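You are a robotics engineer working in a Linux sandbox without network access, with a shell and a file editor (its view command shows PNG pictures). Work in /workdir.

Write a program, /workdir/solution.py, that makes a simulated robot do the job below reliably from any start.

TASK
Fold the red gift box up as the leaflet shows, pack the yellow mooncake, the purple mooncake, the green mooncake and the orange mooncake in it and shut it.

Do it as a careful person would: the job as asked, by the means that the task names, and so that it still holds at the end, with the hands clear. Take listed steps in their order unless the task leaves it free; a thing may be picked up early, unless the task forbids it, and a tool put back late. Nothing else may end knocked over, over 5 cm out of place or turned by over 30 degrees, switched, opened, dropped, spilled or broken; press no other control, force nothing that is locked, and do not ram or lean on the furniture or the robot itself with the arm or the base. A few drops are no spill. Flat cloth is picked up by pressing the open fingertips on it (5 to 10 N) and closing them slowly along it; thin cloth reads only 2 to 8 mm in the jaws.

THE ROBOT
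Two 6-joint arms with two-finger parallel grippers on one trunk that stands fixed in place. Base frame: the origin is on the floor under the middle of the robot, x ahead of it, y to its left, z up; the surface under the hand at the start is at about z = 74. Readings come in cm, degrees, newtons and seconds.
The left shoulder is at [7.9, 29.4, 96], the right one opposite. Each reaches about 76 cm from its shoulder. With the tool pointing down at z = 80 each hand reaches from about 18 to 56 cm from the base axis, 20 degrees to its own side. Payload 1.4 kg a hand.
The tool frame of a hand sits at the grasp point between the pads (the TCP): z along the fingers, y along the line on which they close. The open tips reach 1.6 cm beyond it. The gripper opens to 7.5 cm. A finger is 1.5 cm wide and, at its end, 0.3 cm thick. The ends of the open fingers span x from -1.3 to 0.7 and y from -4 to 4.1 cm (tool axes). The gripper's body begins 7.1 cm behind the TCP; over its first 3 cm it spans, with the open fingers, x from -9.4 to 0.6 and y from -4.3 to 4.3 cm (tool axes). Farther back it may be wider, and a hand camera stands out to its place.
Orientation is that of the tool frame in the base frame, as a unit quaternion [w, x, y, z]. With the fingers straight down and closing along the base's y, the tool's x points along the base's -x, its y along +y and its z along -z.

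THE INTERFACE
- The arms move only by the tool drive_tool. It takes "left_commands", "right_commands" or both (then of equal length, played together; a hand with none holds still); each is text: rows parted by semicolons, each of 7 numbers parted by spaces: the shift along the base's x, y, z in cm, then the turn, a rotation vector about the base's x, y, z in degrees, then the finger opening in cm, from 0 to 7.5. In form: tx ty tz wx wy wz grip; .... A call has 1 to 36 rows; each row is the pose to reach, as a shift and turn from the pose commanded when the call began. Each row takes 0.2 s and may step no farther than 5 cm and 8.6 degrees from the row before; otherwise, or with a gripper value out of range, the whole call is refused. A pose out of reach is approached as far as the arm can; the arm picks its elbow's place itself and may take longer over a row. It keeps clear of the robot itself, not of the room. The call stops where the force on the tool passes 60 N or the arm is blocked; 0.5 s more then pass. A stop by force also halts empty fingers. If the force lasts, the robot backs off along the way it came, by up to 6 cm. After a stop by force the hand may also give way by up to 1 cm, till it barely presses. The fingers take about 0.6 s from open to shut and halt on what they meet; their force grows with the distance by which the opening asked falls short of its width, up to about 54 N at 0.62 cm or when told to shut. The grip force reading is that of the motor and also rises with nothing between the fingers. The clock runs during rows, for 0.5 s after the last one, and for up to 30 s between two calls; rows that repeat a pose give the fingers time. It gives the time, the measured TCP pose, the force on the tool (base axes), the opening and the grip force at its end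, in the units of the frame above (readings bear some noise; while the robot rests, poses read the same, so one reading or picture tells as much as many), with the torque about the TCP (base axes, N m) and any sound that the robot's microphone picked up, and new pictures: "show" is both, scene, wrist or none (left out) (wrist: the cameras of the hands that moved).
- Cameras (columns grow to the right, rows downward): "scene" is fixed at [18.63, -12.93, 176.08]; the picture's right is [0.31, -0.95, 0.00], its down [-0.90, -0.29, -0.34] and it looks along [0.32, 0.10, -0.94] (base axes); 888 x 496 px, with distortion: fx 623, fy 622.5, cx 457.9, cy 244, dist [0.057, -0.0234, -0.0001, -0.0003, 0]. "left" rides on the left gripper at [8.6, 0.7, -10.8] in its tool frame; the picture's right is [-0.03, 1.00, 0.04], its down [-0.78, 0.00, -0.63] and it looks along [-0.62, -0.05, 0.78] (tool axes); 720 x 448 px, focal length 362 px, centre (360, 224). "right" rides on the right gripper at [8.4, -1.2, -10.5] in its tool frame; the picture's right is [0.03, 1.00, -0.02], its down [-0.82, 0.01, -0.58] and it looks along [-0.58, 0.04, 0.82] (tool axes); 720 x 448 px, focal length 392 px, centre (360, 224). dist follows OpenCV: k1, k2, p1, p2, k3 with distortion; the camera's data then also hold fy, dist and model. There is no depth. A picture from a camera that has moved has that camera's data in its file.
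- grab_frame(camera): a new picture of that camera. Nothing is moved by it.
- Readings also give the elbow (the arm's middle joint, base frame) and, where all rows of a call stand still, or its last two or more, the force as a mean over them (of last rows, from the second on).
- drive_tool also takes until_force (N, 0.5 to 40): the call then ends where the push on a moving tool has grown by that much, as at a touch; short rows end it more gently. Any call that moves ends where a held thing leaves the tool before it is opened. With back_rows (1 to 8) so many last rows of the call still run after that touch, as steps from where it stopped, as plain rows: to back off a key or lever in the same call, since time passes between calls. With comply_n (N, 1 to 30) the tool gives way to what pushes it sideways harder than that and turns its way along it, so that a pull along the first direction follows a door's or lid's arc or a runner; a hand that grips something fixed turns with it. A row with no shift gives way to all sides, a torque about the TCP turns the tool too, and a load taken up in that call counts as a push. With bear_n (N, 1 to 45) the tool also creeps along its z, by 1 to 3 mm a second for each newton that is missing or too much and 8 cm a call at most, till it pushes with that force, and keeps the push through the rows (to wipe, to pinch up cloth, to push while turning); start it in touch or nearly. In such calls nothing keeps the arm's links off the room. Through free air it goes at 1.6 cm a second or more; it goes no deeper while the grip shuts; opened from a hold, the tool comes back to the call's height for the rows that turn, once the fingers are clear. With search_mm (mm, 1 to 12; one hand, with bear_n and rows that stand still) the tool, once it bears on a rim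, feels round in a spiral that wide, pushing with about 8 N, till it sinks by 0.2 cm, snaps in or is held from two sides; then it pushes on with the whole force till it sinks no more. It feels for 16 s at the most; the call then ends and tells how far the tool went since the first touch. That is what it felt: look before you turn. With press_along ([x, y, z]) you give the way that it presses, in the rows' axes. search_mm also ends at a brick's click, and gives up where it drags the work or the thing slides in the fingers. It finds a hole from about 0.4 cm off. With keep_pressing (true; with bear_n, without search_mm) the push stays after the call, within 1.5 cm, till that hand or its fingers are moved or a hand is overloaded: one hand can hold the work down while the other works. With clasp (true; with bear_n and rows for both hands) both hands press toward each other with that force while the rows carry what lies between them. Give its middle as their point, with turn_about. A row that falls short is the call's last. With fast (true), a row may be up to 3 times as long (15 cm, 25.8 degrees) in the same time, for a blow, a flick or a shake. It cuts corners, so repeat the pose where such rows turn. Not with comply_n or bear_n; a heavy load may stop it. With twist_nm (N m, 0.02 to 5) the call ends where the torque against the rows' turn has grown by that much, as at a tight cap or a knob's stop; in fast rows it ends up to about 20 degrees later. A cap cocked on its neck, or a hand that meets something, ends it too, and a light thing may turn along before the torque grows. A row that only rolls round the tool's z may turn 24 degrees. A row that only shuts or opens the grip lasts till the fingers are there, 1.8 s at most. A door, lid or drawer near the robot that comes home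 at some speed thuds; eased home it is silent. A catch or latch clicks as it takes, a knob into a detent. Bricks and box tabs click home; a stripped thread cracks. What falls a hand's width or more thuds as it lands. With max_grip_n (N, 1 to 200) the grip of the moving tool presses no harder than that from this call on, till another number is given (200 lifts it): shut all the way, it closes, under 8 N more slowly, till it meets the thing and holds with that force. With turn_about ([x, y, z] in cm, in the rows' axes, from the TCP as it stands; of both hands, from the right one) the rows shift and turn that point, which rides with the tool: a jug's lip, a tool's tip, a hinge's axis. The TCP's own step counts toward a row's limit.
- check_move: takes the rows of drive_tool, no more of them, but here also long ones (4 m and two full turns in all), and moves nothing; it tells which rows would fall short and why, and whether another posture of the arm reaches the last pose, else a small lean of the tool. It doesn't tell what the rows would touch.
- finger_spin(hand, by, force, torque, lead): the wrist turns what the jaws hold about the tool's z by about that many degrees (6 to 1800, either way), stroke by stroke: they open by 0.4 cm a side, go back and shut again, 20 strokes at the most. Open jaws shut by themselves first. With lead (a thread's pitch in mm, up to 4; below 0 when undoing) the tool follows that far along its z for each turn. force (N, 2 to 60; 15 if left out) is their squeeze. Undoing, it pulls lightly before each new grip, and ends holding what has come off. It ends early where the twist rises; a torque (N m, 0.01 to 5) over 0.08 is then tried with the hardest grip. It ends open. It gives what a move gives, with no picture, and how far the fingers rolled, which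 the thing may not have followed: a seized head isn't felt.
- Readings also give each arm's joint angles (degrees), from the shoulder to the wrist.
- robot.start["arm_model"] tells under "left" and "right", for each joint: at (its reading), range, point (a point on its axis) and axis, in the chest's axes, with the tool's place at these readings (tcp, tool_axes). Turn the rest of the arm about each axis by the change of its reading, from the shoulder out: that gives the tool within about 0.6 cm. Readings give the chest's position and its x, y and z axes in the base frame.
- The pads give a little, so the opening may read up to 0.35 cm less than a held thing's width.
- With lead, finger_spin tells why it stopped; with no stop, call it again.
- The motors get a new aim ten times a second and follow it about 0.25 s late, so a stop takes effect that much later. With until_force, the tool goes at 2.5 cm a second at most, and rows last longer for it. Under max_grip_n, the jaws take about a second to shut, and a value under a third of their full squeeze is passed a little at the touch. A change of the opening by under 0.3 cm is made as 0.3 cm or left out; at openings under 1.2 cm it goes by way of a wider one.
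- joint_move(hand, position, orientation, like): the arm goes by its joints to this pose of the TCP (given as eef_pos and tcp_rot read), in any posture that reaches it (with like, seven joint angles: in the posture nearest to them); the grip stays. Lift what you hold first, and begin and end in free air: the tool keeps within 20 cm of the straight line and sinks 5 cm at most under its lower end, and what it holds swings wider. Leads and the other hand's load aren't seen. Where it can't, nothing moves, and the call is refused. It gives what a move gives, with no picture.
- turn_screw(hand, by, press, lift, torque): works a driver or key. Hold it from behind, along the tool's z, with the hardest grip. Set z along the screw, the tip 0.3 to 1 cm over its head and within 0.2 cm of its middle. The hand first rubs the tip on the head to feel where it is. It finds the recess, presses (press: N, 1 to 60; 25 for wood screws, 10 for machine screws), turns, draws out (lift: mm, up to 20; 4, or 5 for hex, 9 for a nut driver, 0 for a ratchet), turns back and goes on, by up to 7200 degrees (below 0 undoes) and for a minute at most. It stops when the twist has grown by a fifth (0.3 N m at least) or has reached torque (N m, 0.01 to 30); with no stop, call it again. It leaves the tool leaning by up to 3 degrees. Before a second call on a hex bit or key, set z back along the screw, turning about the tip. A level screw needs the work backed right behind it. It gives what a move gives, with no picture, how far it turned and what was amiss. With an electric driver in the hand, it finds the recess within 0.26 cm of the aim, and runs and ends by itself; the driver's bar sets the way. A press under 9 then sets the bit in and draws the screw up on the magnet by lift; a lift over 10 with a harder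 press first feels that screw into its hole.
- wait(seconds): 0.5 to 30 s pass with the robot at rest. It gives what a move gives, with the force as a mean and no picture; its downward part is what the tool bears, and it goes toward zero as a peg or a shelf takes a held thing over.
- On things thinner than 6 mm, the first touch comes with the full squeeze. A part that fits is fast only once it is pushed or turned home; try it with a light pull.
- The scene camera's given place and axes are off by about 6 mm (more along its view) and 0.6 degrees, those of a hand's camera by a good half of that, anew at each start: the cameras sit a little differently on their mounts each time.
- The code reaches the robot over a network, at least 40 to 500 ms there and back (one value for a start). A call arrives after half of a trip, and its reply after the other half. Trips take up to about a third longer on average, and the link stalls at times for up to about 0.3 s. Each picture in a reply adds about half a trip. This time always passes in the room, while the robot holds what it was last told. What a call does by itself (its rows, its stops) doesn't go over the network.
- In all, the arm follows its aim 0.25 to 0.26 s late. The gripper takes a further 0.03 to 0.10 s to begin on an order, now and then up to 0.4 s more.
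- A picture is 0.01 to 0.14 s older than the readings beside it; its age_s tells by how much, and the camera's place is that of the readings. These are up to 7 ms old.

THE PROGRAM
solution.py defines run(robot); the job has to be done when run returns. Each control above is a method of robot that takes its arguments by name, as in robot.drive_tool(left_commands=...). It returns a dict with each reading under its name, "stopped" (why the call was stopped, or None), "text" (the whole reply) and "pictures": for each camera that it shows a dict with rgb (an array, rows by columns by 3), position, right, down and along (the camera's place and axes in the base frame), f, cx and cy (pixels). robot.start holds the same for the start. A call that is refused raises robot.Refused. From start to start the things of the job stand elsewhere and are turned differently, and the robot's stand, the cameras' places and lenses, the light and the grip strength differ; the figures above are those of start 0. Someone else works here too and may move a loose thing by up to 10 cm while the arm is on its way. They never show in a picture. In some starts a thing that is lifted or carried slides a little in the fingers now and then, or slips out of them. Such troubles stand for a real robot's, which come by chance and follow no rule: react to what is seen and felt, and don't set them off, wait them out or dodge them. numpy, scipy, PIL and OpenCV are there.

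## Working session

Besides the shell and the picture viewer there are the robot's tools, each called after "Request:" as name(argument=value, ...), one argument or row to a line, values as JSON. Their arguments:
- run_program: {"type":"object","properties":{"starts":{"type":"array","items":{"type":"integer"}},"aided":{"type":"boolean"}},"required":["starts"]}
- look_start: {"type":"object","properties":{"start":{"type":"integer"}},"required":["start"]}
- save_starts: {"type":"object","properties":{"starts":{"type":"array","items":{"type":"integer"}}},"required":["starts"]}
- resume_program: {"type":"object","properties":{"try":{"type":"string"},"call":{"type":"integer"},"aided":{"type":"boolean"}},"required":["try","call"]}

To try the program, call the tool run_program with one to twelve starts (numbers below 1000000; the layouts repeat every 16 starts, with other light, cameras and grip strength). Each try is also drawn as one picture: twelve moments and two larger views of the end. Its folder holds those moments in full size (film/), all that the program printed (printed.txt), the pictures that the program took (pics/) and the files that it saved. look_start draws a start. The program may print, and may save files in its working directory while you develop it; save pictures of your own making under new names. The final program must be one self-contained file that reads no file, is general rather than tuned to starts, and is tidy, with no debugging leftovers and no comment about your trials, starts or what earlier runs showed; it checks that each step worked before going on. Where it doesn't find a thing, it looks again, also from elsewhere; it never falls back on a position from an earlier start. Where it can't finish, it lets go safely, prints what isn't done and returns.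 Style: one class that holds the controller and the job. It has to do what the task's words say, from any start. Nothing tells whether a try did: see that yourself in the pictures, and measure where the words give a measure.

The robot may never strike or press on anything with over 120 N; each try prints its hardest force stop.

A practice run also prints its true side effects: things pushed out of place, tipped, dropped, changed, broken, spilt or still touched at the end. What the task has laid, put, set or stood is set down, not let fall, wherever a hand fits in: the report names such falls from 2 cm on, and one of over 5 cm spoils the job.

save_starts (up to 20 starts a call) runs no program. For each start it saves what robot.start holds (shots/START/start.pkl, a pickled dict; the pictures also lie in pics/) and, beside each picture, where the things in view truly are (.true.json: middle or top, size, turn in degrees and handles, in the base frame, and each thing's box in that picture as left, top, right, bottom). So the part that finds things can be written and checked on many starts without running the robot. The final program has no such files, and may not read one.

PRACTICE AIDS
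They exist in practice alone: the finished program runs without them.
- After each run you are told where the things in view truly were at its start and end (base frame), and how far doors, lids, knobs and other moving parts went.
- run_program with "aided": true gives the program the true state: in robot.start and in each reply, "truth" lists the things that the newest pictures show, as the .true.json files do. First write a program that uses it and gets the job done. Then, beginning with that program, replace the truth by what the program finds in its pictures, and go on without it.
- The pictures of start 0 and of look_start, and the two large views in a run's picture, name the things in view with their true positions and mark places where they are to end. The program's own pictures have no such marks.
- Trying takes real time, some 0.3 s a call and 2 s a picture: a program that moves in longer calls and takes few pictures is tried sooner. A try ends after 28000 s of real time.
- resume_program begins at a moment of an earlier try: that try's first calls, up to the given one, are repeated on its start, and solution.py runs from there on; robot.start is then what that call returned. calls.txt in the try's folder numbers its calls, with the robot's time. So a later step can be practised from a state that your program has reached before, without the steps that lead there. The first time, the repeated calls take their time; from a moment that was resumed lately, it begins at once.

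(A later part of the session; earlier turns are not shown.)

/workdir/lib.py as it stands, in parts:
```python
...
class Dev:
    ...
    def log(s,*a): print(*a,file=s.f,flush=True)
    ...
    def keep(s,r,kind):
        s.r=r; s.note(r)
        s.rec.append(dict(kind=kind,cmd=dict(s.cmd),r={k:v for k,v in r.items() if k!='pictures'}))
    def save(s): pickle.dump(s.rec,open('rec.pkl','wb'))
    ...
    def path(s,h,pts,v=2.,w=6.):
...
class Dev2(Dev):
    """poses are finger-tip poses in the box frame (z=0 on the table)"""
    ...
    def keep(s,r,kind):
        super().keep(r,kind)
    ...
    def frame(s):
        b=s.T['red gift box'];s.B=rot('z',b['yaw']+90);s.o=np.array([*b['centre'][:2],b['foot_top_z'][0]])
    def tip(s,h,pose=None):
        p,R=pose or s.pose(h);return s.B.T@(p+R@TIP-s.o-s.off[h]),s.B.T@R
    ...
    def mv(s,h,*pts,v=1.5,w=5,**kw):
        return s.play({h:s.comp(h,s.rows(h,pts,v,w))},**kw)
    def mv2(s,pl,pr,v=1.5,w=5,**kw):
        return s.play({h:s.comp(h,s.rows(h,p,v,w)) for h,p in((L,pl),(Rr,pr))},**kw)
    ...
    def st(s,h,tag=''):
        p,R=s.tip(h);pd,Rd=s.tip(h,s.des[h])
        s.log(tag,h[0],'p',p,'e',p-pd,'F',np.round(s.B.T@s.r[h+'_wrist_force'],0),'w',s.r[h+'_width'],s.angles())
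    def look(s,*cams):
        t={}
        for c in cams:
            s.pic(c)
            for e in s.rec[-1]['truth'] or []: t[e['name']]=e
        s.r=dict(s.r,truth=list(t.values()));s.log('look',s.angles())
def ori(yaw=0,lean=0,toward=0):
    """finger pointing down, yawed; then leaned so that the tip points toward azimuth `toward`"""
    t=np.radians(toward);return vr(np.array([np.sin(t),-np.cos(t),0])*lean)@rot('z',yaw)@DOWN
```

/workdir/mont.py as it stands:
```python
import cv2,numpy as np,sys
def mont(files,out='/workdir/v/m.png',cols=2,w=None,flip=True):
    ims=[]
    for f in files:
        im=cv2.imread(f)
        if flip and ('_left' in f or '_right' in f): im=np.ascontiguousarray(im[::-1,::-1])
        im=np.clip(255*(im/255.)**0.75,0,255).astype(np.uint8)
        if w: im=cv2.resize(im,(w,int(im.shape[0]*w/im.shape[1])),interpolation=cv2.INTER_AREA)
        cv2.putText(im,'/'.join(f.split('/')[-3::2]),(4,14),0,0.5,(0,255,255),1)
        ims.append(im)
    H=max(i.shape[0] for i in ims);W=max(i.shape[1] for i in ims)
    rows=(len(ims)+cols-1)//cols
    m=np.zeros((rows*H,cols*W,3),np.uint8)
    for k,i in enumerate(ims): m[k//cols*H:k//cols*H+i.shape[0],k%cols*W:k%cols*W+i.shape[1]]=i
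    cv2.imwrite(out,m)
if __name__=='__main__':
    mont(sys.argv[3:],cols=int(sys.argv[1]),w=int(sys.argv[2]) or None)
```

Request:
run_program(
  starts=[4],
  aided=true,
)

```text
start 4: the program ran to its end; ended at 22 s after 26 calls; force stops 0; side effects: moon box is still touched; picture: runs/005_start4/film.png
truly, at the start (base frame, cm): red gift box middle [37.2, 1.9, 73.3], turned -87.0 degrees; yellow mooncake middle [52.5, 18.7, 74.3], turned -144.0 degrees; red gift box inside top [37.6, 1.9, 73.4], turned -87.0 degrees; purple mooncake middle [40.0, -32.6, 74.3], turned 38.0 degrees; green mooncake middle [28.5, -21.5, 74.3], turned 18.0 degrees; orange mooncake middle [44.8, 35.9, 74.3], turned -119.0 degrees; red gift box right wall top middle [38.0, -14.6, 73.3], turned to 0.0 degrees (shut 90.0, open 0.0); red gift box right inner wall middle [38.2, -18.0, 73.3], turned to 0.0 degrees (shut 90.0, open 0.0); red gift box right outer wall middle [37.8, -11.1, 73.3], turned to 0.0 degrees (shut 90.0, open 0.0); red gift box right front ear middle [28.4, -10.9, 73.3], turned to -0.0 degrees (shut 90.0, open 0.0); red gift box right back ear middle [47.2, -10.0, 73.3], turned to 0.0 degrees (shut 90.0, open 0.0); red gift box front wall middle [27.7, 1.4, 73.3], turned to 0.0 degrees (shut 90.0, open 0.0); red gift box back wall middle [46.8, 2.3, 73.3], turned to -0.0 degrees (shut 90.0, open 0.0); red gift box right lid wing middle [56.8, -8.3, 73.3], turned to 0.0 degrees (shut 90.0, open 0.0); red gift box lid middle [56.2, 2.7, 73.3], turned to -0.0 degrees (shut 90.0, open 0.0); red gift box left outer wall middle [36.6, 14.9, 73.3], turned to 0.0 degrees (shut 90.0, open 0.0)
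truly, at the end (base frame, cm): red gift box middle [37.2, 1.9, 73.3], turned -87.0 degrees; yellow mooncake middle [52.5, 18.7, 74.3], turned -144.0 degrees; red gift box inside top [37.6, 1.9, 73.4], turned -87.0 degrees; purple mooncake middle [40.0, -32.6, 74.3], turned 38.0 degrees; green mooncake middle [28.5, -21.5, 74.3], turned 18.0 degrees; orange mooncake middle [44.8, 35.9, 74.3], turned -119.0 degrees; red gift box right outer wall middle [37.8, -11.1, 73.3], turned to 0.0 degrees (shut 90.0, open 0.0); red gift box left inner wall middle [36.3, 21.8, 73.3], turned to 0.0 degrees (shut 90.0, open 0.0); red gift box left wall top middle [36.5, 18.3, 73.3], turned to -0.0 degrees (shut 90.0, open 0.0); red gift box front wall middle [27.7, 1.4, 73.3], turned to 0.0 degrees (shut 90.0, open 0.0); red gift box back wall middle [46.8, 2.3, 73.3], turned to 0.0 degrees (shut 90.0, open 0.0); red gift box left outer wall middle [36.6, 14.9, 73.3], turned to -0.0 degrees (shut 90.0, open 0.0); red gift box right front ear middle [28.4, -10.9, 73.3], turned to 0.0 degrees (shut 90.0, open 0.0); red gift box right wall top middle [38.0, -14.6, 73.3], turned to -0.0 degrees (shut 90.0, open 0.0); red gift box right back ear middle [47.2, -10.0, 73.3], turned to 0.0 degrees (shut 90.0, open 0.0); red gift box left front ear middle [27.3, 13.8, 73.3], turned to 0.0 degrees (shut 90.0, open 0.0)
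truly, parts that move: red gift box right wall top turns from 90 (shut) to 0 (open) degrees: 0 at the start, 0 to 0 on the way, -0 at the end; red gift box right inner wall turns from 90 (shut) to 0 (open) degrees: 0 at the start, 0 to 0 on the way, -0 at the end; red gift box right outer wall turns from 90 (shut) to 0 (open) degrees: 0 at the start, 0 to 0 on the way, 0 at the end; red gift box right front ear turns from 90 (shut) to 0 (open) degrees: -0 at the start, -0 to -0 on the way, 0 at the end; red gift box right back ear turns from 90 (shut) to 0 (open) degrees: 0 at the start, 0 to 0 on the way, 0 at the end; red gift box front wall turns from 90 (shut) to 0 (open) degrees: 0 at the start, 0 to 0 on the way, 0 at the end; red gift box back wall turns from 90 (shut) to 0 (open) degrees: -0 at the start, -0 to -0 on the way, 0 at the end; red gift box right lid wing turns from 90 (shut) to 0 (open) degrees: 0 at the start, 0 to 0 on the way, 0 at the end
```

```bash
cd /workdir; D=$(ls -d runs/* | tail -1); cat $D/log.txt; python3 mont.py 2 0 $(ls $D/pics/*.png | tail -4)
```

```text
 l p [-1.13 25.06  2.68] e [-1.13  0.06 -0.32] F [-0.  0.  0.] w 0.0 box [0.  0.  0.2] yaw -87 tilt 0 
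 r p [-0.31 -3.95  2.53] e [-0.31  0.05 -0.47] F [-1.  0.  1.] w 0.0 box [0.  0.  0.2] yaw -87 tilt 0 
look box [0.  0.  0.2] yaw -87 tilt 0 
0 r p [-0.35 -3.92  0.47] e [-0.35  0.08  0.77] F [-0. -1.  5.] w 0.0 box [0.  0.  0.2] yaw -87 tilt 0 
   dq [ 0.04  1.96  1.21 -2.37 -0.5  -0.61]
2 r p [-0.4  -3.87  0.44] e [-0.4   0.13  0.74] F [ 1. -1.  8.] w 0.0 box [0.  0.  0.2] yaw -87 tilt 0 
   dq [-0.06  2.53  1.48 -2.78 -0.69 -0.61]
4 r p [-0.37 -3.93  0.42] e [-0.37  0.07  0.72] F [-2. -1. 11.] w 0.0 box [0.  0.  0.2] yaw -87 tilt 0 
   dq [-0.06  3.1   1.74 -3.19 -0.98 -0.61]
8 r p [-0.4  -3.93  0.4 ] e [-0.4   0.07  0.7 ] F [-1. -1. 14.] w 0.0 box [0.  0.  0.2] yaw -87 tilt 0 
   dq [-0.06  4.14  2.26 -4.02 -1.46 -0.51]
12 r p [-0.39 -3.96  0.35] e [-0.39  0.04  0.65] F [ 1.  0. 20.] w 0.0 box [0.  0.  0.2] yaw -87 tilt 0 
   dq [-0.06  5.29  2.68 -4.74 -2.04 -0.51]
6 r p [-0.38 -3.94  0.42] e [-0.38  0.06  0.72] F [ 1. -0. 16.] w 0.0 box [0.  0.  0.2] yaw -87 tilt 0 
   dq [-0.06  3.67  2.   -3.61 -1.27 -0.61]
 l p [-0.6  24.97 -0.09] e [-0.6  -0.03  0.21] F [ 1.  1. 11.] w 0.0 box [0.  0.  0.2] yaw -87 tilt 0 
look box [0.  0.  0.2] yaw -87 tilt 0 
24 l p [-0.61 24.88  0.04] e [-0.61  0.88  0.04] F [-3.  3.  2.] w 0.0 box [0.  0.  0.2] yaw -87 tilt 0 
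23.5 l p [-0.62 24.71  0.02] e [-0.62  1.21  0.02] F [-3.  4.  4.] w 0.0 box [0.  0.  0.2] yaw -87 tilt 0 
23 l p [-0.58 23.91  0.03] e [-0.58  0.91  0.03] F [-2.  3.  3.] w 0.0 box [0.  0.  0.2] yaw -87 tilt 0 
22.5 l p [-0.57 23.47  0.03] e [-0.57  0.97  0.03] F [-3.  4.  3.] w 0.0 box [0.  0.  0.2] yaw -87 tilt 0 
look box [0.  0.  0.2] yaw -87 tilt 0 
3 l p [-0.21 22.61  0.59] e [-0.21  0.12 -0.07] F [ 0. -0. -2.] w 0.0 box [0.  0.  0.2] yaw -87 tilt 0 
6 l p [ 0.14 22.41  1.25] e [ 0.14 -0.02 -0.08] F [-1.  1. -1.] w 0.0 box [0.  0.  0.2] yaw -87 tilt 0 
10 l p [ 0.06 22.32  2.22] e [0.06 0.02 0.01] F [-1.  0. -2.] w 0.0 box [0.  0.  0.2] yaw -87 tilt 0 
15 l p [ 0.14 22.07  3.31] e [0.14 0.   0.02] F [-1.  1. -2.] w 0.0 box [0.  0.  0.2] yaw -87 tilt 0 
20 l p [ 0.2  21.73  4.34] e [ 0.2  -0.01 -0.  ] F [ 0.  0. -1.] w 0.0 box [0.  0.  0.2] yaw -87 tilt 0 
30 l p [-0.01 20.76  6.31] e [-0.01 -0.04 -0.04] F [ 0.  0. -1.] w 0.0 box [0.  0.  0.2] yaw -87 tilt 0 
40 l p [-0.01 19.52  8.15] e [-0.01 -0.01 -0.01] F [ 0.  1. -2.] w 0.0 box [0.  0.  0.2] yaw -87 tilt 0 
look box [0.  0.  0.2] yaw -87 tilt 0 
```

View /workdir/v/m.png

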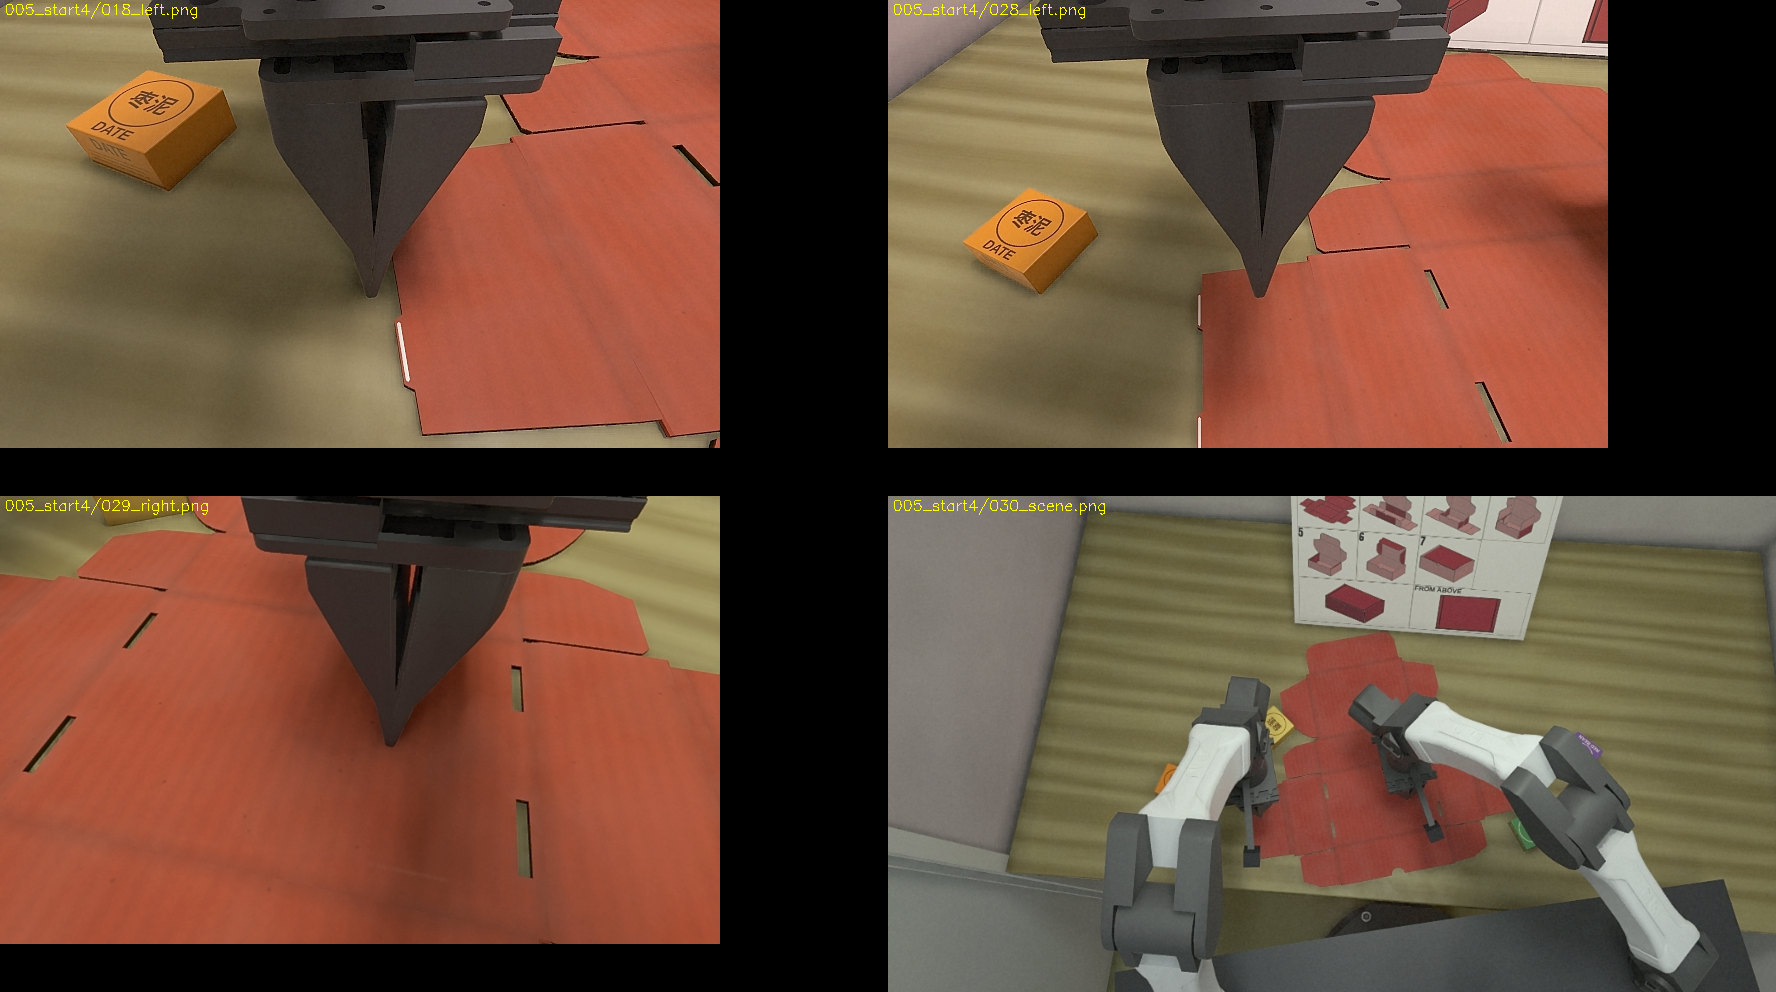

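```bash
cd /workdir; cat > solution.py <<'E'
import sys; sys.path.insert(0,'/workdir')
from lib import *
def run(robot):
    d=Dev2(robot);d.frame()
    d.mv2([([0,25,12],ori(0),0)],[([0,-4,12],ori(0),0),([0,-4,3],)],v=3)
    d.mv(Rr,([0,-4,0],None,None,[0,0,-12]))
    for g,lean in ((0,0),(0,20),(0,40),(5,10),(5,25),(5,45)):
        R=ori(0,lean,-90);o=-R[:,1]*g/2
        d.log('---',g,lean)
        d.mv(L,(o+[0,25,6],R,g,[0,0,0]),(o+[0,24.5,1],))
        d.mv(L,(o+[0,24.5,-.3],),v=.5);z=(d.tip(L)[0]-o)[2];d.st(L,'down')
        d.mv(L,(o+[0,23,z+.1],None,None,[0,-3,0]),v=.4);d.st(L,'in')
        d.mv(L,(o+[0,22.7,z+.1],None,None,[0,-4,0]),v=.4);d.st(L,'in')
        d.look(L)
        for a in (2,5,10):
            t=np.radians(a);d.mv(L,(o+[0,9.8+12.9*np.cos(t),z+12.9*np.sin(t)],),v=.4);d.st(L,a)
        d.look(L)
        d.mv(L,(o+[0,25,3],None,None,[0,0,0]));d.st(L,'out')
    d.save()
E
```

```text
(no output)
```

Request:
run_program(
  starts=[4],
  aided=true,
)

```text
start 4: the program ran to its end; ended at 66 s after 62 calls; force stops 0; side effects: moon box is still touched; picture: runs/006_start4/film.png
truly, at the start (base frame, cm): red gift box middle [37.2, 1.9, 73.3], turned -87.0 degrees; yellow mooncake middle [52.5, 18.7, 74.3], turned -144.0 degrees; red gift box inside top [37.6, 1.9, 73.4], turned -87.0 degrees; purple mooncake middle [40.0, -32.6, 74.3], turned 38.0 degrees; green mooncake middle [28.5, -21.5, 74.3], turned 18.0 degrees; orange mooncake middle [44.8, 35.9, 74.3], turned -119.0 degrees; red gift box right wall top middle [38.0, -14.6, 73.3], turned to 0.0 degrees (shut 90.0, open 0.0); red gift box right inner wall middle [38.2, -18.0, 73.3], turned to 0.0 degrees (shut 90.0, open 0.0); red gift box right outer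 wall middle [37.8, -11.1, 73.3], turned to 0.0 degrees (shut 90.0, open 0.0); red gift box right front ear middle [28.4, -10.9, 73.3], turned to -0.0 degrees (shut 90.0, open 0.0); red gift box right back ear middle [47.2, -10.0, 73.3], turned to 0.0 degrees (shut 90.0, open 0.0); red gift box front wall middle [27.7, 1.4, 73.3], turned to 0.0 degrees (shut 90.0, open 0.0); red gift box back wall middle [46.8, 2.3, 73.3], turned to -0.0 degrees (shut 90.0, open 0.0); red gift box right lid wing middle [56.8, -8.3, 73.3], turned to 0.0 degrees (shut 90.0, open 0.0); red gift box lid middle [56.2, 2.7, 73.3], turned to -0.0 degrees (shut 90.0, open 0.0); red gift box left outer wall middle [36.6, 14.9, 73.3], turned to 0.0 degrees (shut 90.0, open 0.0)
truly, at the end (base frame, cm): red gift box middle [37.3, 1.8, 73.3], turned -87.0 degrees; yellow mooncake middle [52.5, 18.7, 74.3], turned -144.0 degrees; red gift box inside top [37.7, 1.8, 73.4], turned -87.0 degrees; purple mooncake middle [40.0, -32.6, 74.3], turned 38.0 degrees; green mooncake middle [28.5, -21.5, 74.3], turned 18.0 degrees; orange mooncake middle [44.8, 35.9, 74.3], turned -119.0 degrees; red gift box left inner wall middle [36.3, 21.7, 73.4], turned to 1.2 degrees (shut 90.0, open 0.0); red gift box right outer wall middle [37.9, -11.2, 73.3], turned to 0.0 degrees (shut 90.0, open 0.0); red gift box left wall top middle [36.5, 18.3, 73.3], turned to 1.1 degrees (shut 90.0, open 0.0); red gift box front wall middle [27.7, 1.4, 73.3], turned to 0.0 degrees (shut 90.0, open 0.0); red gift box back wall middle [46.8, 2.2, 73.3], turned to 0.0 degrees (shut 90.0, open 0.0); red gift box right front ear middle [28.4, -11.0, 73.3], turned to 0.0 degrees (shut 90.0, open 0.0); red gift box right wall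 top middle [38.0, -14.7, 73.3], turned to -0.0 degrees (shut 90.0, open 0.0); red gift box left outer wall middle [36.7, 14.8, 73.3], turned to 0.2 degrees (shut 90.0, open 0.0); red gift box right back ear middle [47.2, -10.1, 73.3], turned to 0.0 degrees (shut 90.0, open 0.0); red gift box right inner wall middle [38.2, -18.1, 73.3], turned to -0.0 degrees (shut 90.0, open 0.0)
truly, parts that move: red gift box right wall top turns from 90 (shut) to 0 (open) degrees: 0 at the start, 0 to 0 on the way, -0 at the end; red gift box right inner wall turns from 90 (shut) to 0 (open) degrees: 0 at the start, 0 to 0 on the way, -0 at the end; red gift box right outer wall turns from 90 (shut) to 0 (open) degrees: 0 at the start, 0 to 0 on the way, 0 at the end; red gift box right front ear turns from 90 (shut) to 0 (open) degrees: -0 at the start, -0 to -0 on the way, 0 at the end; red gift box right back ear turns from 90 (shut) to 0 (open) degrees: 0 at the start, 0 to 0 on the way, 0 at the end; red gift box front wall turns from 90 (shut) to 0 (open) degrees: 0 at the start, 0 to 0 on the way, 0 at the end; red gift box back wall turns from 90 (shut) to 0 (open) degrees: -0 at the start, -0 to -0 on the way, 0 at the end; red gift box right lid wing turns from 90 (shut) to 0 (open) degrees: 0 at the start, 0 to 0 on the way, 0 at the end
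```

```bash
cd /workdir; D=$(ls -d runs/* | tail -1); cat $D/log.txt | sed 's/box \[0.  0.  0.2\] yaw -87 tilt 0//'; python3 mont.py 3 600 $(ls $D/pics/*.png | tail -12)
```

```text
--- 0 0
down l p [-0.25 24.51 -0.07] e [-0.25  0.01  0.23] F [-0.  1.  7.] w 0.0  
in l p [-0.28 22.64  0.19] e [-0.28 -0.36  0.16] F [-4.  4.  1.] w 0.0  
in l p [-0.29 22.59  0.18] e [-0.29 -0.11  0.15] F [-1.  6.  1.] w 0.0  
look  
2 l p [-0.25 22.58  0.26] e [-0.25 -0.11 -0.12] F [-0.  5. -1.] w 0.0  
5 l p [-0.23 22.53  0.91] e [-0.23 -0.12 -0.14] F [ 1.  6. -2.] w 0.0  liw=2 low=1 lwt=2
10 l p [-0.24 22.39  2.07] e [-0.24 -0.12 -0.1 ] F [-1.  4. -2.] w 0.0  liw=4 low=4 lwt=4
look  liw=4 low=4 lwt=4
out l p [-0.48 24.72  2.92] e [-0.48 -0.28 -0.08] F [ 2. -0. -1.] w 0.0  liw=1
--- 0 20
down l p [-0.33 24.55  0.07] e [-0.33  0.05  0.37] F [-1.  1.  7.] w 0.0  liw=1
in l p [-0.17 22.69  0.2 ] e [-0.17 -0.31  0.03] F [ 2.  4. -0.] w 0.0 box [-0.  -0.1  0.2] yaw -87 tilt 0 
in l p [-0.18 22.64  0.23] e [-0.18 -0.06  0.06] F [ 1.  6. -0.] w 0.0 box [-0.  -0.1  0.2] yaw -87 tilt 0 
look box [-0.  -0.1  0.2] yaw -87 tilt 0 
2 l p [-0.29 22.65  0.29] e [-0.29 -0.04 -0.23] F [ 2.  5. -2.] w 0.0 box [-0.  -0.1  0.2] yaw -87 tilt 0 
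5 l p [-0.3  22.6   0.97] e [-0.3  -0.05 -0.23] F [ 1.  6. -3.] w 0.0 box [-0.  -0.1  0.2] yaw -87 tilt 0 liw=1 low=2 lwt=1
10 l p [-0.21 22.44  2.27] e [-0.21 -0.06 -0.04] F [ 1.  6. -1.] w 0.0 box [-0.  -0.1  0.2] yaw -87 tilt 0 liw=4 low=4 lwt=5
look box [-0.  -0.1  0.2] yaw -87 tilt 0 liw=5 low=5 lwt=5
out l p [ 0.32 24.92  3.15] e [ 0.32 -0.08  0.15] F [ 0. -0. -2.] w 0.0 box [-0.  -0.1  0.2] yaw -87 tilt 0 
--- 0 40
down l p [-0.53 24.49  0.19] e [-0.53 -0.01  0.49] F [-3.  2.  7.] w 0.0 box [-0.  -0.1  0.2] yaw -87 tilt 0 
in l p [-0.31 22.83  0.37] e [-0.31 -0.17  0.07] F [ 2.  6. -2.] w 0.0 box [ 0.1 -0.1  0.2] yaw -87 tilt 0 
in l p [-0.3  22.75  0.39] e [-0.3   0.05  0.1 ] F [ 2.  8. -1.] w 0.0 box [ 0.1 -0.1  0.2] yaw -87 tilt 0 
look box [ 0.1 -0.1  0.2] yaw -87 tilt 0 
2 l p [-0.32 22.74  0.41] e [-0.32  0.05 -0.23] F [ 2.  7. -2.] w 0.0 box [ 0.1 -0.1  0.2] yaw -87 tilt 0 
5 l p [-0.32 22.71  1.18] e [-0.32  0.06 -0.14] F [ 2.  6. -2.] w 0.0 box [ 0.1 -0.1  0.2] yaw -87 tilt 0 liw=2 low=2 lwt=2
10 l p [-0.68 21.16  2.97] e [-0.68 -1.35  0.54] F [ 2.  2. -2.] w 0.0 box [ 0.1 -0.1  0.2] yaw -87 tilt 0 liw=1 lwt=1
look box [ 0.1 -0.1  0.2] yaw -87 tilt 0 liw=1 lwt=1
out l p [ 0.64 24.96  3.37] e [ 0.64 -0.04  0.37] F [-2. -0.  1.] w 0.0 box [ 0.1 -0.1  0.2] yaw -87 tilt 0 liw=1 lwt=1
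--- 5 10
down l p [-0.36 22.03  0.39] e [-0.36 -0.01  0.26] F [-1. -0.  6.] w 4.97 box [ 0.1 -0.1  0.2] yaw -87 tilt 0 liw=1 lwt=1
in l p [-0.37 19.96  0.66] e [-0.37 -0.57  0.16] F [-2.  2.  0.] w 5.0 box [ 0.1 -0.1  0.2] yaw -87 tilt 0 liw=1 lwt=1
in l p [-0.36 19.88  0.76] e [-0.36 -0.36  0.26] F [-3.  5.  1.] w 5.0 box [ 0.1 -0.1  0.2] yaw -87 tilt 0 liw=1 low=1 lwt=1
look box [ 0.1 -0.1  0.2] yaw -87 tilt 0 liw=1 low=1 lwt=1
2 l p [-0.31 19.88  0.97] e [-0.31 -0.35  0.12] F [-1.  3. -1.] w 5.0 box [ 0.1 -0.1  0.2] yaw -87 tilt 0 liw=1 low=1 lwt=1
5 l p [-0.31 19.83  1.41] e [-0.31 -0.36 -0.11] F [-1.  3. -2.] w 5.0 box [ 0.1 -0.1  0.2] yaw -87 tilt 0 liw=1 low=3 lwt=1
10 l p [-0.29 19.71  2.58] e [-0.29 -0.34 -0.06] F [-0.  3. -2.] w 5.0 box [ 0.1 -0.1  0.2] yaw -87 tilt 0 liw=4 low=6 lwt=4
look box [ 0.1 -0.1  0.2] yaw -87 tilt 0 liw=4 low=6 lwt=4
out l p [ 0.4  22.61  3.55] e [0.4  0.07 0.11] F [ 4. -0. -1.] w 4.97 box [ 0.1 -0.1  0.2] yaw -87 tilt 0 liw=1
--- 5 25
down l p [-0.36 22.3   1.14] e [-0.36  0.06  0.38] F [-1.  1.  7.] w 4.97 box [ 0.1 -0.1  0.2] yaw -87 tilt 0 liw=1
in l p [-0.38 20.21  1.38] e [-0.38 -0.52  0.14] F [ 1.  3. -1.] w 5.0 box [ 0.1 -0.1  0.2] yaw -87 tilt 0 
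in l p [-0.35 20.16  1.38] e [-0.35 -0.27  0.14] F [ 2.  5. -1.] w 5.0 box [ 0.1 -0.1  0.2] yaw -87 tilt 0 
look box [ 0.1 -0.1  0.2] yaw -87 tilt 0 
2 l p [-0.45 20.18  1.43] e [-0.45 -0.25 -0.16] F [ 2.  4. -2.] w 5.0 box [ 0.1 -0.1  0.2] yaw -87 tilt 0 
5 l p [-0.47 20.17  1.97] e [-0.47 -0.22 -0.29] F [ 0.  3. -1.] w 5.0 box [ 0.1 -0.1  0.2] yaw -87 tilt 0 liw=1 low=2 lwt=1
10 l p [-0.38 19.99  3.39] e [-0.38 -0.25  0.01] F [-1.  4. -3.] w 5.0 box [ 0.1 -0.1  0.2] yaw -87 tilt 0 liw=4 low=5 lwt=4
look box [ 0.1 -0.1  0.2] yaw -87 tilt 0 liw=4 low=5 lwt=4
out l p [ 0.22 22.58  4.22] e [ 0.22 -0.16  0.17] F [-0. -0. -1.] w 4.97 box [ 0.1 -0.1  0.2] yaw -87 tilt 0 liw=1
--- 5 45
down l p [-0.29 22.79  1.99] e [-0.29  0.06  0.52] F [-0.  3.  7.] w 4.95 box [ 0.1 -0.1  0.2] yaw -87 tilt 0 liw=1
in l p [-0.45 20.92  2.28] e [-0.45 -0.31  0.18] F [ 2.  5. -1.] w 5.0 box [ 0.1 -0.1  0.2] yaw -87 tilt 0 
in l p [-0.3  20.85  2.27] e [-0.3  -0.08  0.18] F [ 1.  6. -2.] w 5.0 box [ 0.1 -0.1  0.2] yaw -87 tilt 0 
look box [ 0.1 -0.1  0.2] yaw -87 tilt 0 
2 l p [-0.34 20.83  2.4 ] e [-0.34 -0.09 -0.04] F [ 2.  6. -1.] w 5.0 box [ 0.1 -0.1  0.2] yaw -87 tilt 0 
5 l p [-0.35 20.76  3.12] e [-0.35 -0.13  0.  ] F [ 2.  6. -2.] w 5.0 box [ 0.1 -0.1  0.2] yaw -87 tilt 0 liw=2 low=2 lwt=2
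10 l p [-0.72 19.54  4.72] e [-0.72 -1.19  0.49] F [ 1.  1. -2.] w 4.97 box [ 0.1 -0.1  0.2] yaw -87 tilt 0 liw=1 lwt=1
look box [ 0.1 -0.1  0.2] yaw -87 tilt 0 liw=1 lwt=1
out l p [ 0.59 23.12  5.08] e [ 0.59 -0.11  0.31] F [-2. -1.  1.] w 4.97 box [ 0.1 -0.1  0.2] yaw -87 tilt 0 liw=1 lwt=1
```

View /workdir/v/m.png

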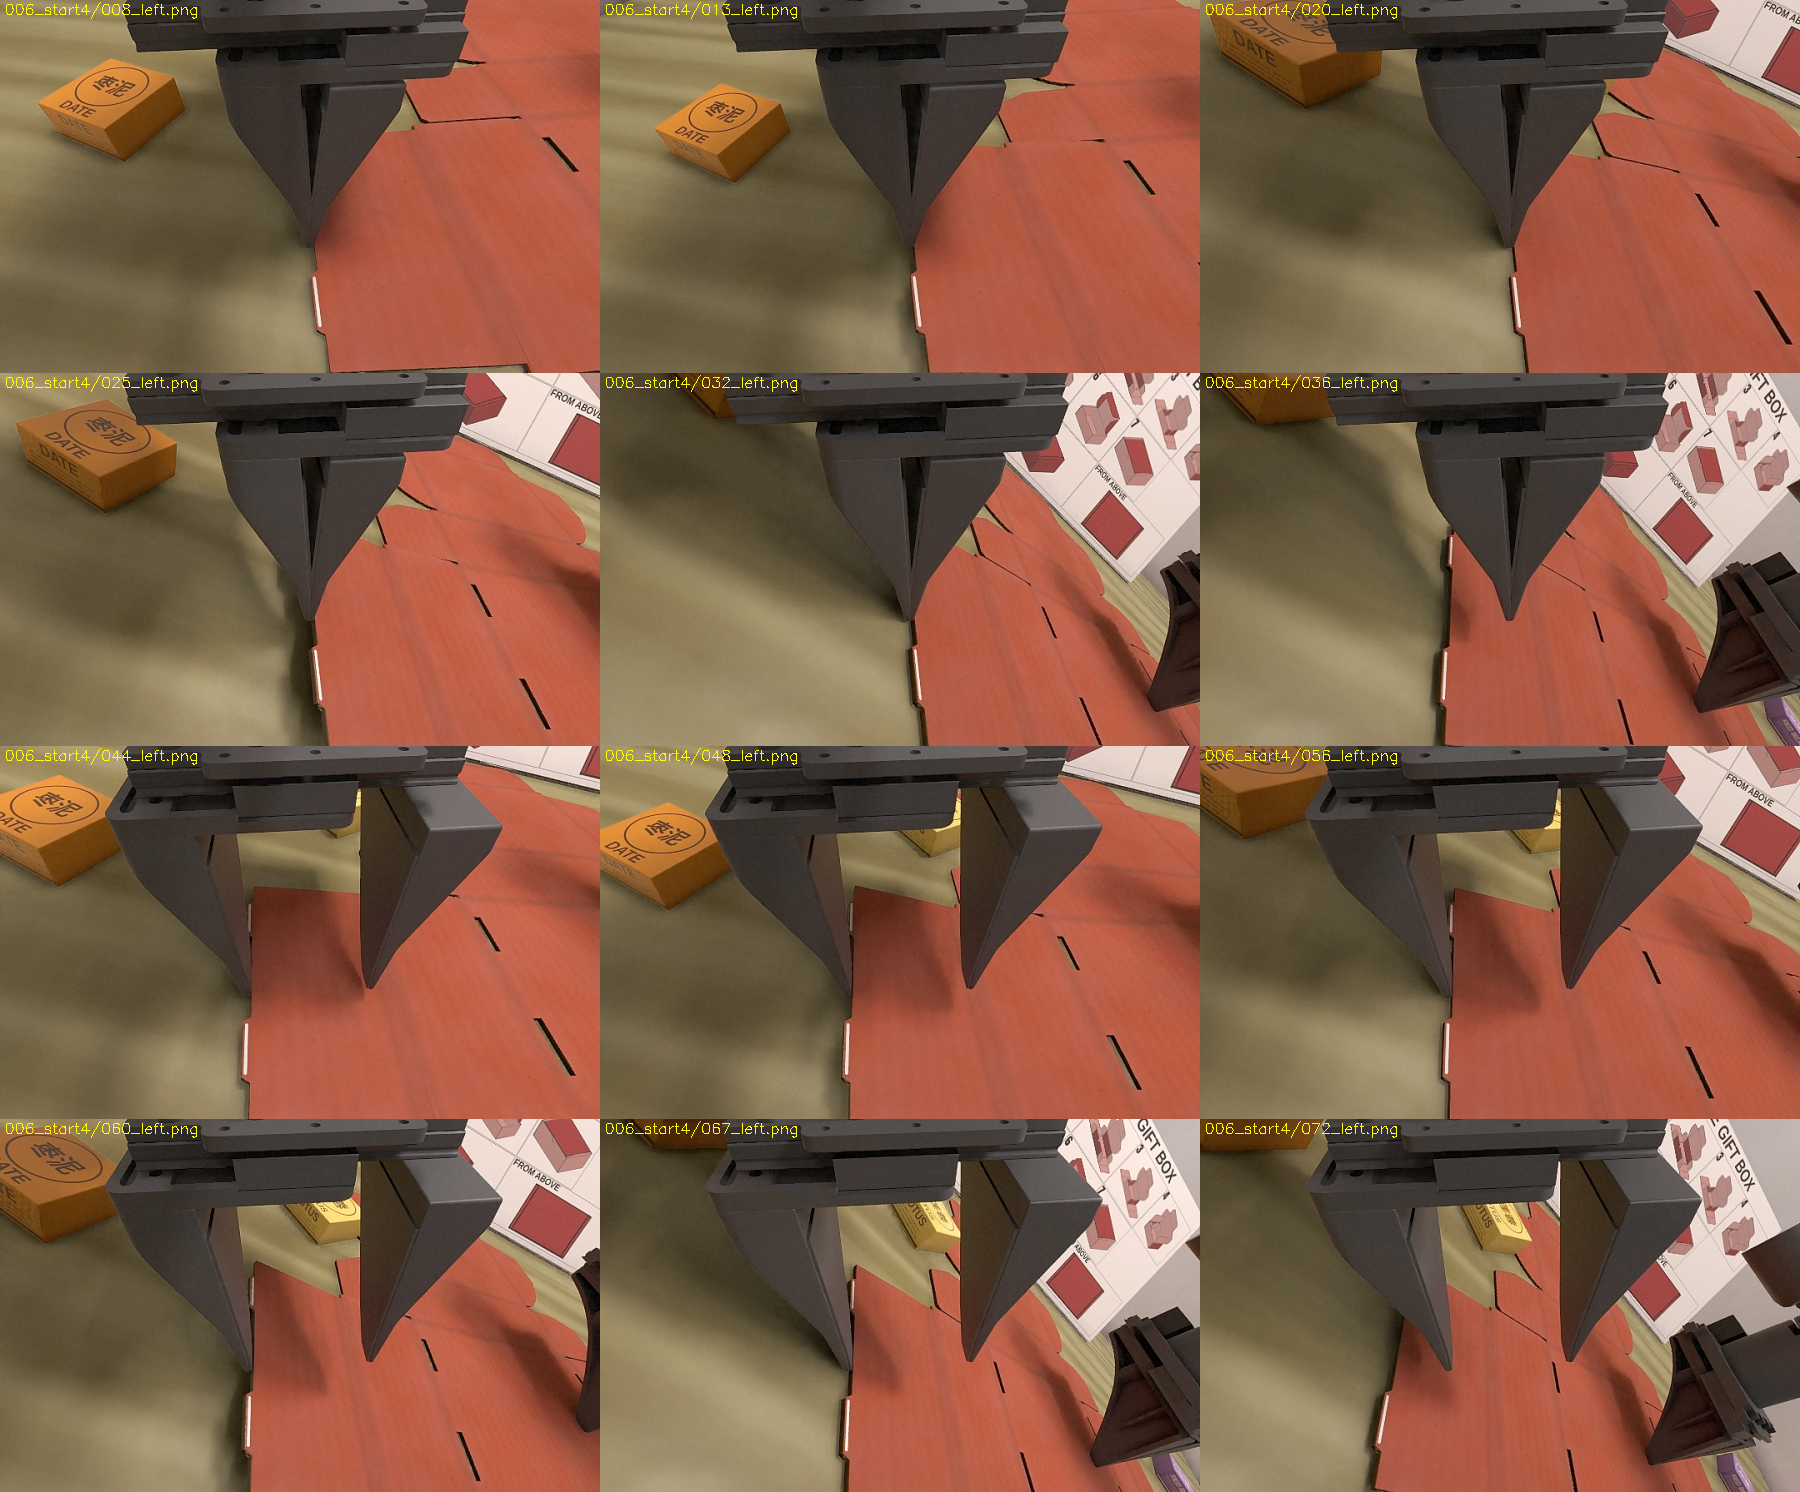

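```bash
cd /workdir; cat > solution.py <<'E'
import sys; sys.path.insert(0,'/workdir')
from lib import *
def run(robot):
    d=Dev2(robot);d.frame()
    d.mv2([([-9,20,12],ori(0),0)],[([2,-6,12],ori(0),0),([2,-6,3],)],v=3)
    d.mv(Rr,([2,-6,0],None,None,[0,0,-12]))
    def test(H,u,Ln,R):
        H=np.array(H,float);u=np.array(u,float);Z=np.array([0,0,1.])
        d.mv(L,(H+u*(Ln+2)+8*Z,R,0,[0,0,0]),(H+u*(Ln+2)+Z,))
        d.mv(L,(H+u*(Ln+2)-.3*Z,),v=.5);z=d.tip(L)[0][2];d.st(L,'down');H=H+z*Z
        d.mv(L,(H+u*Ln+.1*Z,None,None,-4*u),v=.4);d.st(L,'in');d.look(L)
        for a in (10,20,30):
            t=np.radians(a);d.mv(L,(H+u*Ln*np.cos(t)+Z*Ln*np.sin(t),None,None,-u*(5-a/6)),v=.4);d.st(L,a)
        for x in (2,0,-1.5,-3):
            d.mv(L,(H+u*x+Z*3,));d.st(L,x)
            d.mv(L,(H+u*(Ln+1)+Z*3,));d.st(L,'rel')
        for k in range(2):
            d.keep(robot.wait(seconds=5),'w');d.st(L,'wait')
        d.mv(L,(H+u*x+Z*3,));d.st(L,x);d.look(L)
        d.keep(robot.wait(seconds=10),'w');d.st(L,'wait')
        d.mv(L,(H+u*(Ln+1)+Z*3,));d.st(L,'rel');d.look(L)
        d.mv(L,(H+u*(Ln+1)+Z*9,))
    test([-9,9.5,0],[0,1,0],6,ori(0,10,-90))
    test([-6.4,5,0],[-1,0,0],6.3,ori(-90,10,0))
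    d.look(Rr,'scene')
    d.save()
E
```

```text
(no output)
```

Request:
run_program(
  starts=[4],
  aided=true,
)

```text
start 4: the program ran to its end; ended at 101 s after 50 calls; force stops 0; side effects: moon box is still touched; picture: runs/007_start4/film.png
truly, at the start (base frame, cm): red gift box middle [37.2, 1.9, 73.3], turned -87.0 degrees; yellow mooncake middle [52.5, 18.7, 74.3], turned -144.0 degrees; red gift box inside top [37.6, 1.9, 73.4], turned -87.0 degrees; purple mooncake middle [40.0, -32.6, 74.3], turned 38.0 degrees; green mooncake middle [28.5, -21.5, 74.3], turned 18.0 degrees; orange mooncake middle [44.8, 35.9, 74.3], turned -119.0 degrees; red gift box right wall top middle [38.0, -14.6, 73.3], turned to 0.0 degrees (shut 90.0, open 0.0); red gift box right inner wall middle [38.2, -18.0, 73.3], turned to 0.0 degrees (shut 90.0, open 0.0); red gift box right outer wall middle [37.8, -11.1, 73.3], turned to 0.0 degrees (shut 90.0, open 0.0); red gift box right front ear middle [28.4, -10.9, 73.3], turned to -0.0 degrees (shut 90.0, open 0.0); red gift box right back ear middle [47.2, -10.0, 73.3], turned to 0.0 degrees (shut 90.0, open 0.0); red gift box front wall middle [27.7, 1.4, 73.3], turned to 0.0 degrees (shut 90.0, open 0.0); red gift box back wall middle [46.8, 2.3, 73.3], turned to -0.0 degrees (shut 90.0, open 0.0); red gift box right lid wing middle [56.8, -8.3, 73.3], turned to 0.0 degrees (shut 90.0, open 0.0); red gift box lid middle [56.2, 2.7, 73.3], turned to -0.0 degrees (shut 90.0, open 0.0); red gift box left outer wall middle [36.6, 14.9, 73.3], turned to 0.0 degrees (shut 90.0, open 0.0)
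truly, at the end (base frame, cm): red gift box middle [37.2, 1.9, 73.3], turned -87.0 degrees; yellow mooncake middle [52.5, 18.7, 74.3], turned -144.0 degrees; red gift box inside top [37.6, 1.9, 73.4], turned -87.0 degrees; green mooncake middle [28.5, -21.5, 74.3], turned 18.0 degrees; orange mooncake middle [44.8, 35.9, 74.3], turned -119.0 degrees; red gift box right outer wall middle [37.8, -11.1, 73.3], turned to 0.0 degrees (shut 90.0, open 0.0); red gift box right back ear middle [47.2, -10.0, 73.3], turned to 0.0 degrees (shut 90.0, open 0.0); red gift box right wall top middle [38.0, -14.6, 73.3], turned to -0.0 degrees (shut 90.0, open 0.0); red gift box back wall middle [46.8, 2.3, 73.3], turned to 0.0 degrees (shut 90.0, open 0.0); red gift box front wall middle [27.7, 1.4, 73.3], turned to 0.0 degrees (shut 90.0, open 0.0); red gift box right front ear middle [28.4, -10.9, 73.3], turned to 0.0 degrees (shut 90.0, open 0.0); red gift box right inner wall middle [38.2, -18.0, 73.3], turned to -0.0 degrees (shut 90.0, open 0.0); red gift box left front ear middle [27.3, 13.8, 73.3], turned to -0.0 degrees (shut 90.0, open 0.0); red gift box left outer wall middle [36.6, 14.9, 73.3], turned to -0.0 degrees (shut 90.0, open 0.0); red gift box left wall top middle [36.5, 18.3, 73.3], turned to 0.0 degrees (shut 90.0, open 0.0); red gift box right lid wing middle [56.8, -8.3, 73.3], turned to 0.0 degrees (shut 90.0, open 0.0)
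truly, parts that move: red gift box right wall top turns from 90 (shut) to 0 (open) degrees: 0 at the start, 0 to 0 on the way, -0 at the end; red gift box right inner wall turns from 90 (shut) to 0 (open) degrees: 0 at the start, 0 to 0 on the way, -0 at the end; red gift box right outer wall turns from 90 (shut) to 0 (open) degrees: 0 at the start, 0 to 0 on the way, 0 at the end; red gift box right front ear turns from 90 (shut) to 0 (open) degrees: -0 at the start, -0 to -0 on the way, 0 at the end; red gift box right back ear turns from 90 (shut) to 0 (open) degrees: 0 at the start, 0 to 0 on the way, 0 at the end; red gift box front wall turns from 90 (shut) to 0 (open) degrees: 0 at the start, 0 to 0 on the way, 0 at the end; red gift box back wall turns from 90 (shut) to 0 (open) degrees: -0 at the start, -0 to -0 on the way, 0 at the end; red gift box right lid wing turns from 90 (shut) to 0 (open) degrees: 0 at the start, 0 to 0 on the way, 0 at the end
```

```bash
cd /workdir; D=$(ls -d runs/* | tail -1); cat $D/log.txt | sed 's/box \[0.  0.  0.2\] yaw -87 tilt 0//'; python3 mont.py 3 500 $(ls $D/pics/*.png | tail -6)
```

```text
down l p [-9.5  17.84  0.07] e [-0.5   0.34  0.37] F [ 0.  1. 10.] w 0.0  
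in l p [-8.89 14.97  0.46] e [ 0.11 -0.53  0.29] F [-1.  2.  1.] w 0.0  
look  
10 l p [-8.06 13.6   1.65] e [ 0.94 -1.81  0.53] F [ 0.  0. -1.] w 0.0  
20 l p [-8.44 13.95  2.51] e [ 0.56 -1.19  0.38] F [-0.  1. -2.] w 0.0  
30 l p [-8.99 14.44  3.29] e [ 0.01 -0.26  0.21] F [ 0. -0. -3.] w 0.0  
2 l p [-9.18 11.54  3.08] e [-0.18  0.04  0.  ] F [-2.  1.  2.] w 0.0  
rel l p [-9.35 16.81  3.07] e [-0.35  0.31 -0.  ] F [ 2. -1. -2.] w 0.0  
0 l p [-9.02  9.34  3.08] e [-0.02 -0.16  0.01] F [-2.  2.  1.] w 0.0  
rel l p [-9.04 16.64  3.06] e [-0.04  0.14 -0.01] F [ 2. -1. -1.] w 0.0  
-1.5 l p [-9.08  7.97  3.03] e [-0.08 -0.03 -0.05] F [-2.  2.  0.] w 0.0  
rel l p [-9.26 16.68  2.99] e [-0.26  0.18 -0.08] F [ 1. -0. -2.] w 0.0  
-3 l p [-9.04  6.45  2.97] e [-0.04 -0.05 -0.11] F [-2.  2.  0.] w 0.0  
rel l p [-9.18 16.72  3.11] e [-0.18  0.22  0.04] F [ 2. -1. -2.] w 0.0  
wait l p [-9.19 16.71  3.12] e [-0.19  0.21  0.05] F [ 3. -1. -1.] w 0.0  
wait l p [-9.19 16.71  3.12] e [-0.19  0.21  0.05] F [ 2. -1. -1.] w 0.0  
-3 l p [-9.08  6.45  2.96] e [-0.08 -0.05 -0.12] F [-2.  3.  0.] w 0.0  
look  
wait l p [-9.16  6.52  2.97] e [-0.16  0.02 -0.1 ] F [-2.  2.  1.] w 0.0  
rel l p [-9.28 16.79  3.05] e [-0.28  0.29 -0.02] F [ 2. -1. -2.] w 0.0  
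look  
   !! {'left hand out of reach, approached as far as the arm can': "row 22 (row 22: the arm would meet the robot's body; short by 1.0 cm and 0.0 degrees)"}
   !! {'left hand out of reach, approached as far as the arm can': "row 1 (row 1: the arm would meet the robot's body; short by 0.5 cm and 0.0 degrees)"}
down l p [-14.88   5.14   4.64] e [-0.18  0.14  4.94] F [ 0. -0.  2.] w 0.0  
   !! {'left hand out of reach, approached as far as the arm can': 'row 14 (row 14: the arm would meet the other arm; short by 0.4 cm and 0.0 degrees)'}
in l p [-10.89   4.    10.04] e [ 1.81 -1.    5.29] F [-0.  1. -2.] w 0.0  
look  
   !! {'left hand out of reach, approached as far as the arm can': 'row 1 (row 1: the arm would meet the other arm; short by 0.3 cm and 0.0 degrees)'}
10 l p [-10.86   4.03  10.06] e [ 1.75 -0.97  4.32] F [ 1.  0. -3.] w 0.0  
   !! {'left hand out of reach, approached as far as the arm can': 'row 1 (row 1: the arm would meet the other arm; short by 0.3 cm and 1.0 degrees)'}
20 l p [-10.86   4.03  10.06] e [ 1.46 -0.97  3.26] F [-1.  0. -1.] w 0.0  
   !! {'left hand out of reach, approached as far as the arm can': 'row 2 (row 2: the arm would meet the other arm; short by 0.6 cm and 1.0 degrees)'}
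30 l p [-10.86   4.03  10.06] e [ 1.   -0.97  2.26] F [-0. -0. -2.] w 0.0  
2 l p [-7.29  4.46  9.92] e [ 1.11 -0.54  2.28] F [-2.  3. -0.] w 0.0  
rel l p [-12.82   4.07   9.89] e [ 0.88 -0.93  2.24] F [ 1. -2. -0.] w 0.0  
0 l p [-5.32  4.12  9.92] e [ 1.08 -0.88  2.28] F [-2.  3. -0.] w 0.0  
   !! {'left hand out of reach, approached as far as the arm can': 'row 1 (row 1: the arm would meet the other arm; short by 0.7 cm and 0.0 degrees)'}
rel l p [-6.42  4.18  9.61] e [ 7.28 -0.82  1.97] F [ 2. -3. -0.] w 0.0  
   !! {'left hand out of reach, approached as far as the arm can': 'row 2 (row 2: the arm would meet the other arm; short by 1.6 cm and 0.0 degrees)'}
-1.5 l p [-4.89  4.    9.82] e [ 0.01 -1.    2.18] F [-1.  3.  0.] w 0.0  
   !! {'left hand out of reach, approached as far as the arm can': 'row 1 (row 1: the arm would meet the other arm; short by 0.6 cm and 1.0 degrees)'}
rel l p [-5.75  3.74  9.64] e [ 7.95 -1.26  2.  ] F [ 2. -3. -0.] w 0.0  
   !! {'left hand out of reach, approached as far as the arm can': 'row 1 (row 1: the arm would meet the other arm; short by 1.0 cm and 0.0 degrees)'}
-3 l p [-5.3   3.98  9.68] e [-1.9  -1.02  2.04] F [-3.  2. -1.] w 0.0  
   !! {'left hand out of reach, approached as far as the arm can': 'row 1 (row 1: the arm would meet the other arm; short by 1.2 cm and 1.0 degrees)'}
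rel l p [-5.52  3.56  9.81] e [ 8.18 -1.44  2.17] F [ 1. -2.  1.] w 0.0  
wait l p [-5.53  3.56  9.81] e [ 8.17 -1.44  2.17] F [ 2. -2. -1.] w 0.0  
wait l p [-5.53  3.56  9.81] e [ 8.17 -1.44  2.17] F [ 1. -2. -0.] w 0.0  
   !! {'left hand out of reach, approached as far as the arm can': 'row 1 (row 1: the arm would meet the other arm; short by 1.2 cm and 1.0 degrees)'}
-3 l p [-5.31  3.71  9.77] e [-1.91 -1.29  2.13] F [-1.  2. -1.] w 0.0  
look  
wait l p [-5.3   3.7   9.77] e [-1.9  -1.3   2.13] F [-1.  2. -1.] w 0.0  
   !! {'left hand out of reach, approached as far as the arm can': 'row 1 (row 1: the arm would meet the other arm; short by 1.4 cm and 1.0 degrees)'}
rel l p [-5.43  3.59  9.81] e [ 8.27 -1.41  2.17] F [-0.  0.  0.] w 0.0  
look  
   !! {'left hand out of reach, approached as far as the arm can': 'row 1 (row 1: the arm would meet the other arm; short by 2.0 cm and 0.0 degrees)'}
look  
```

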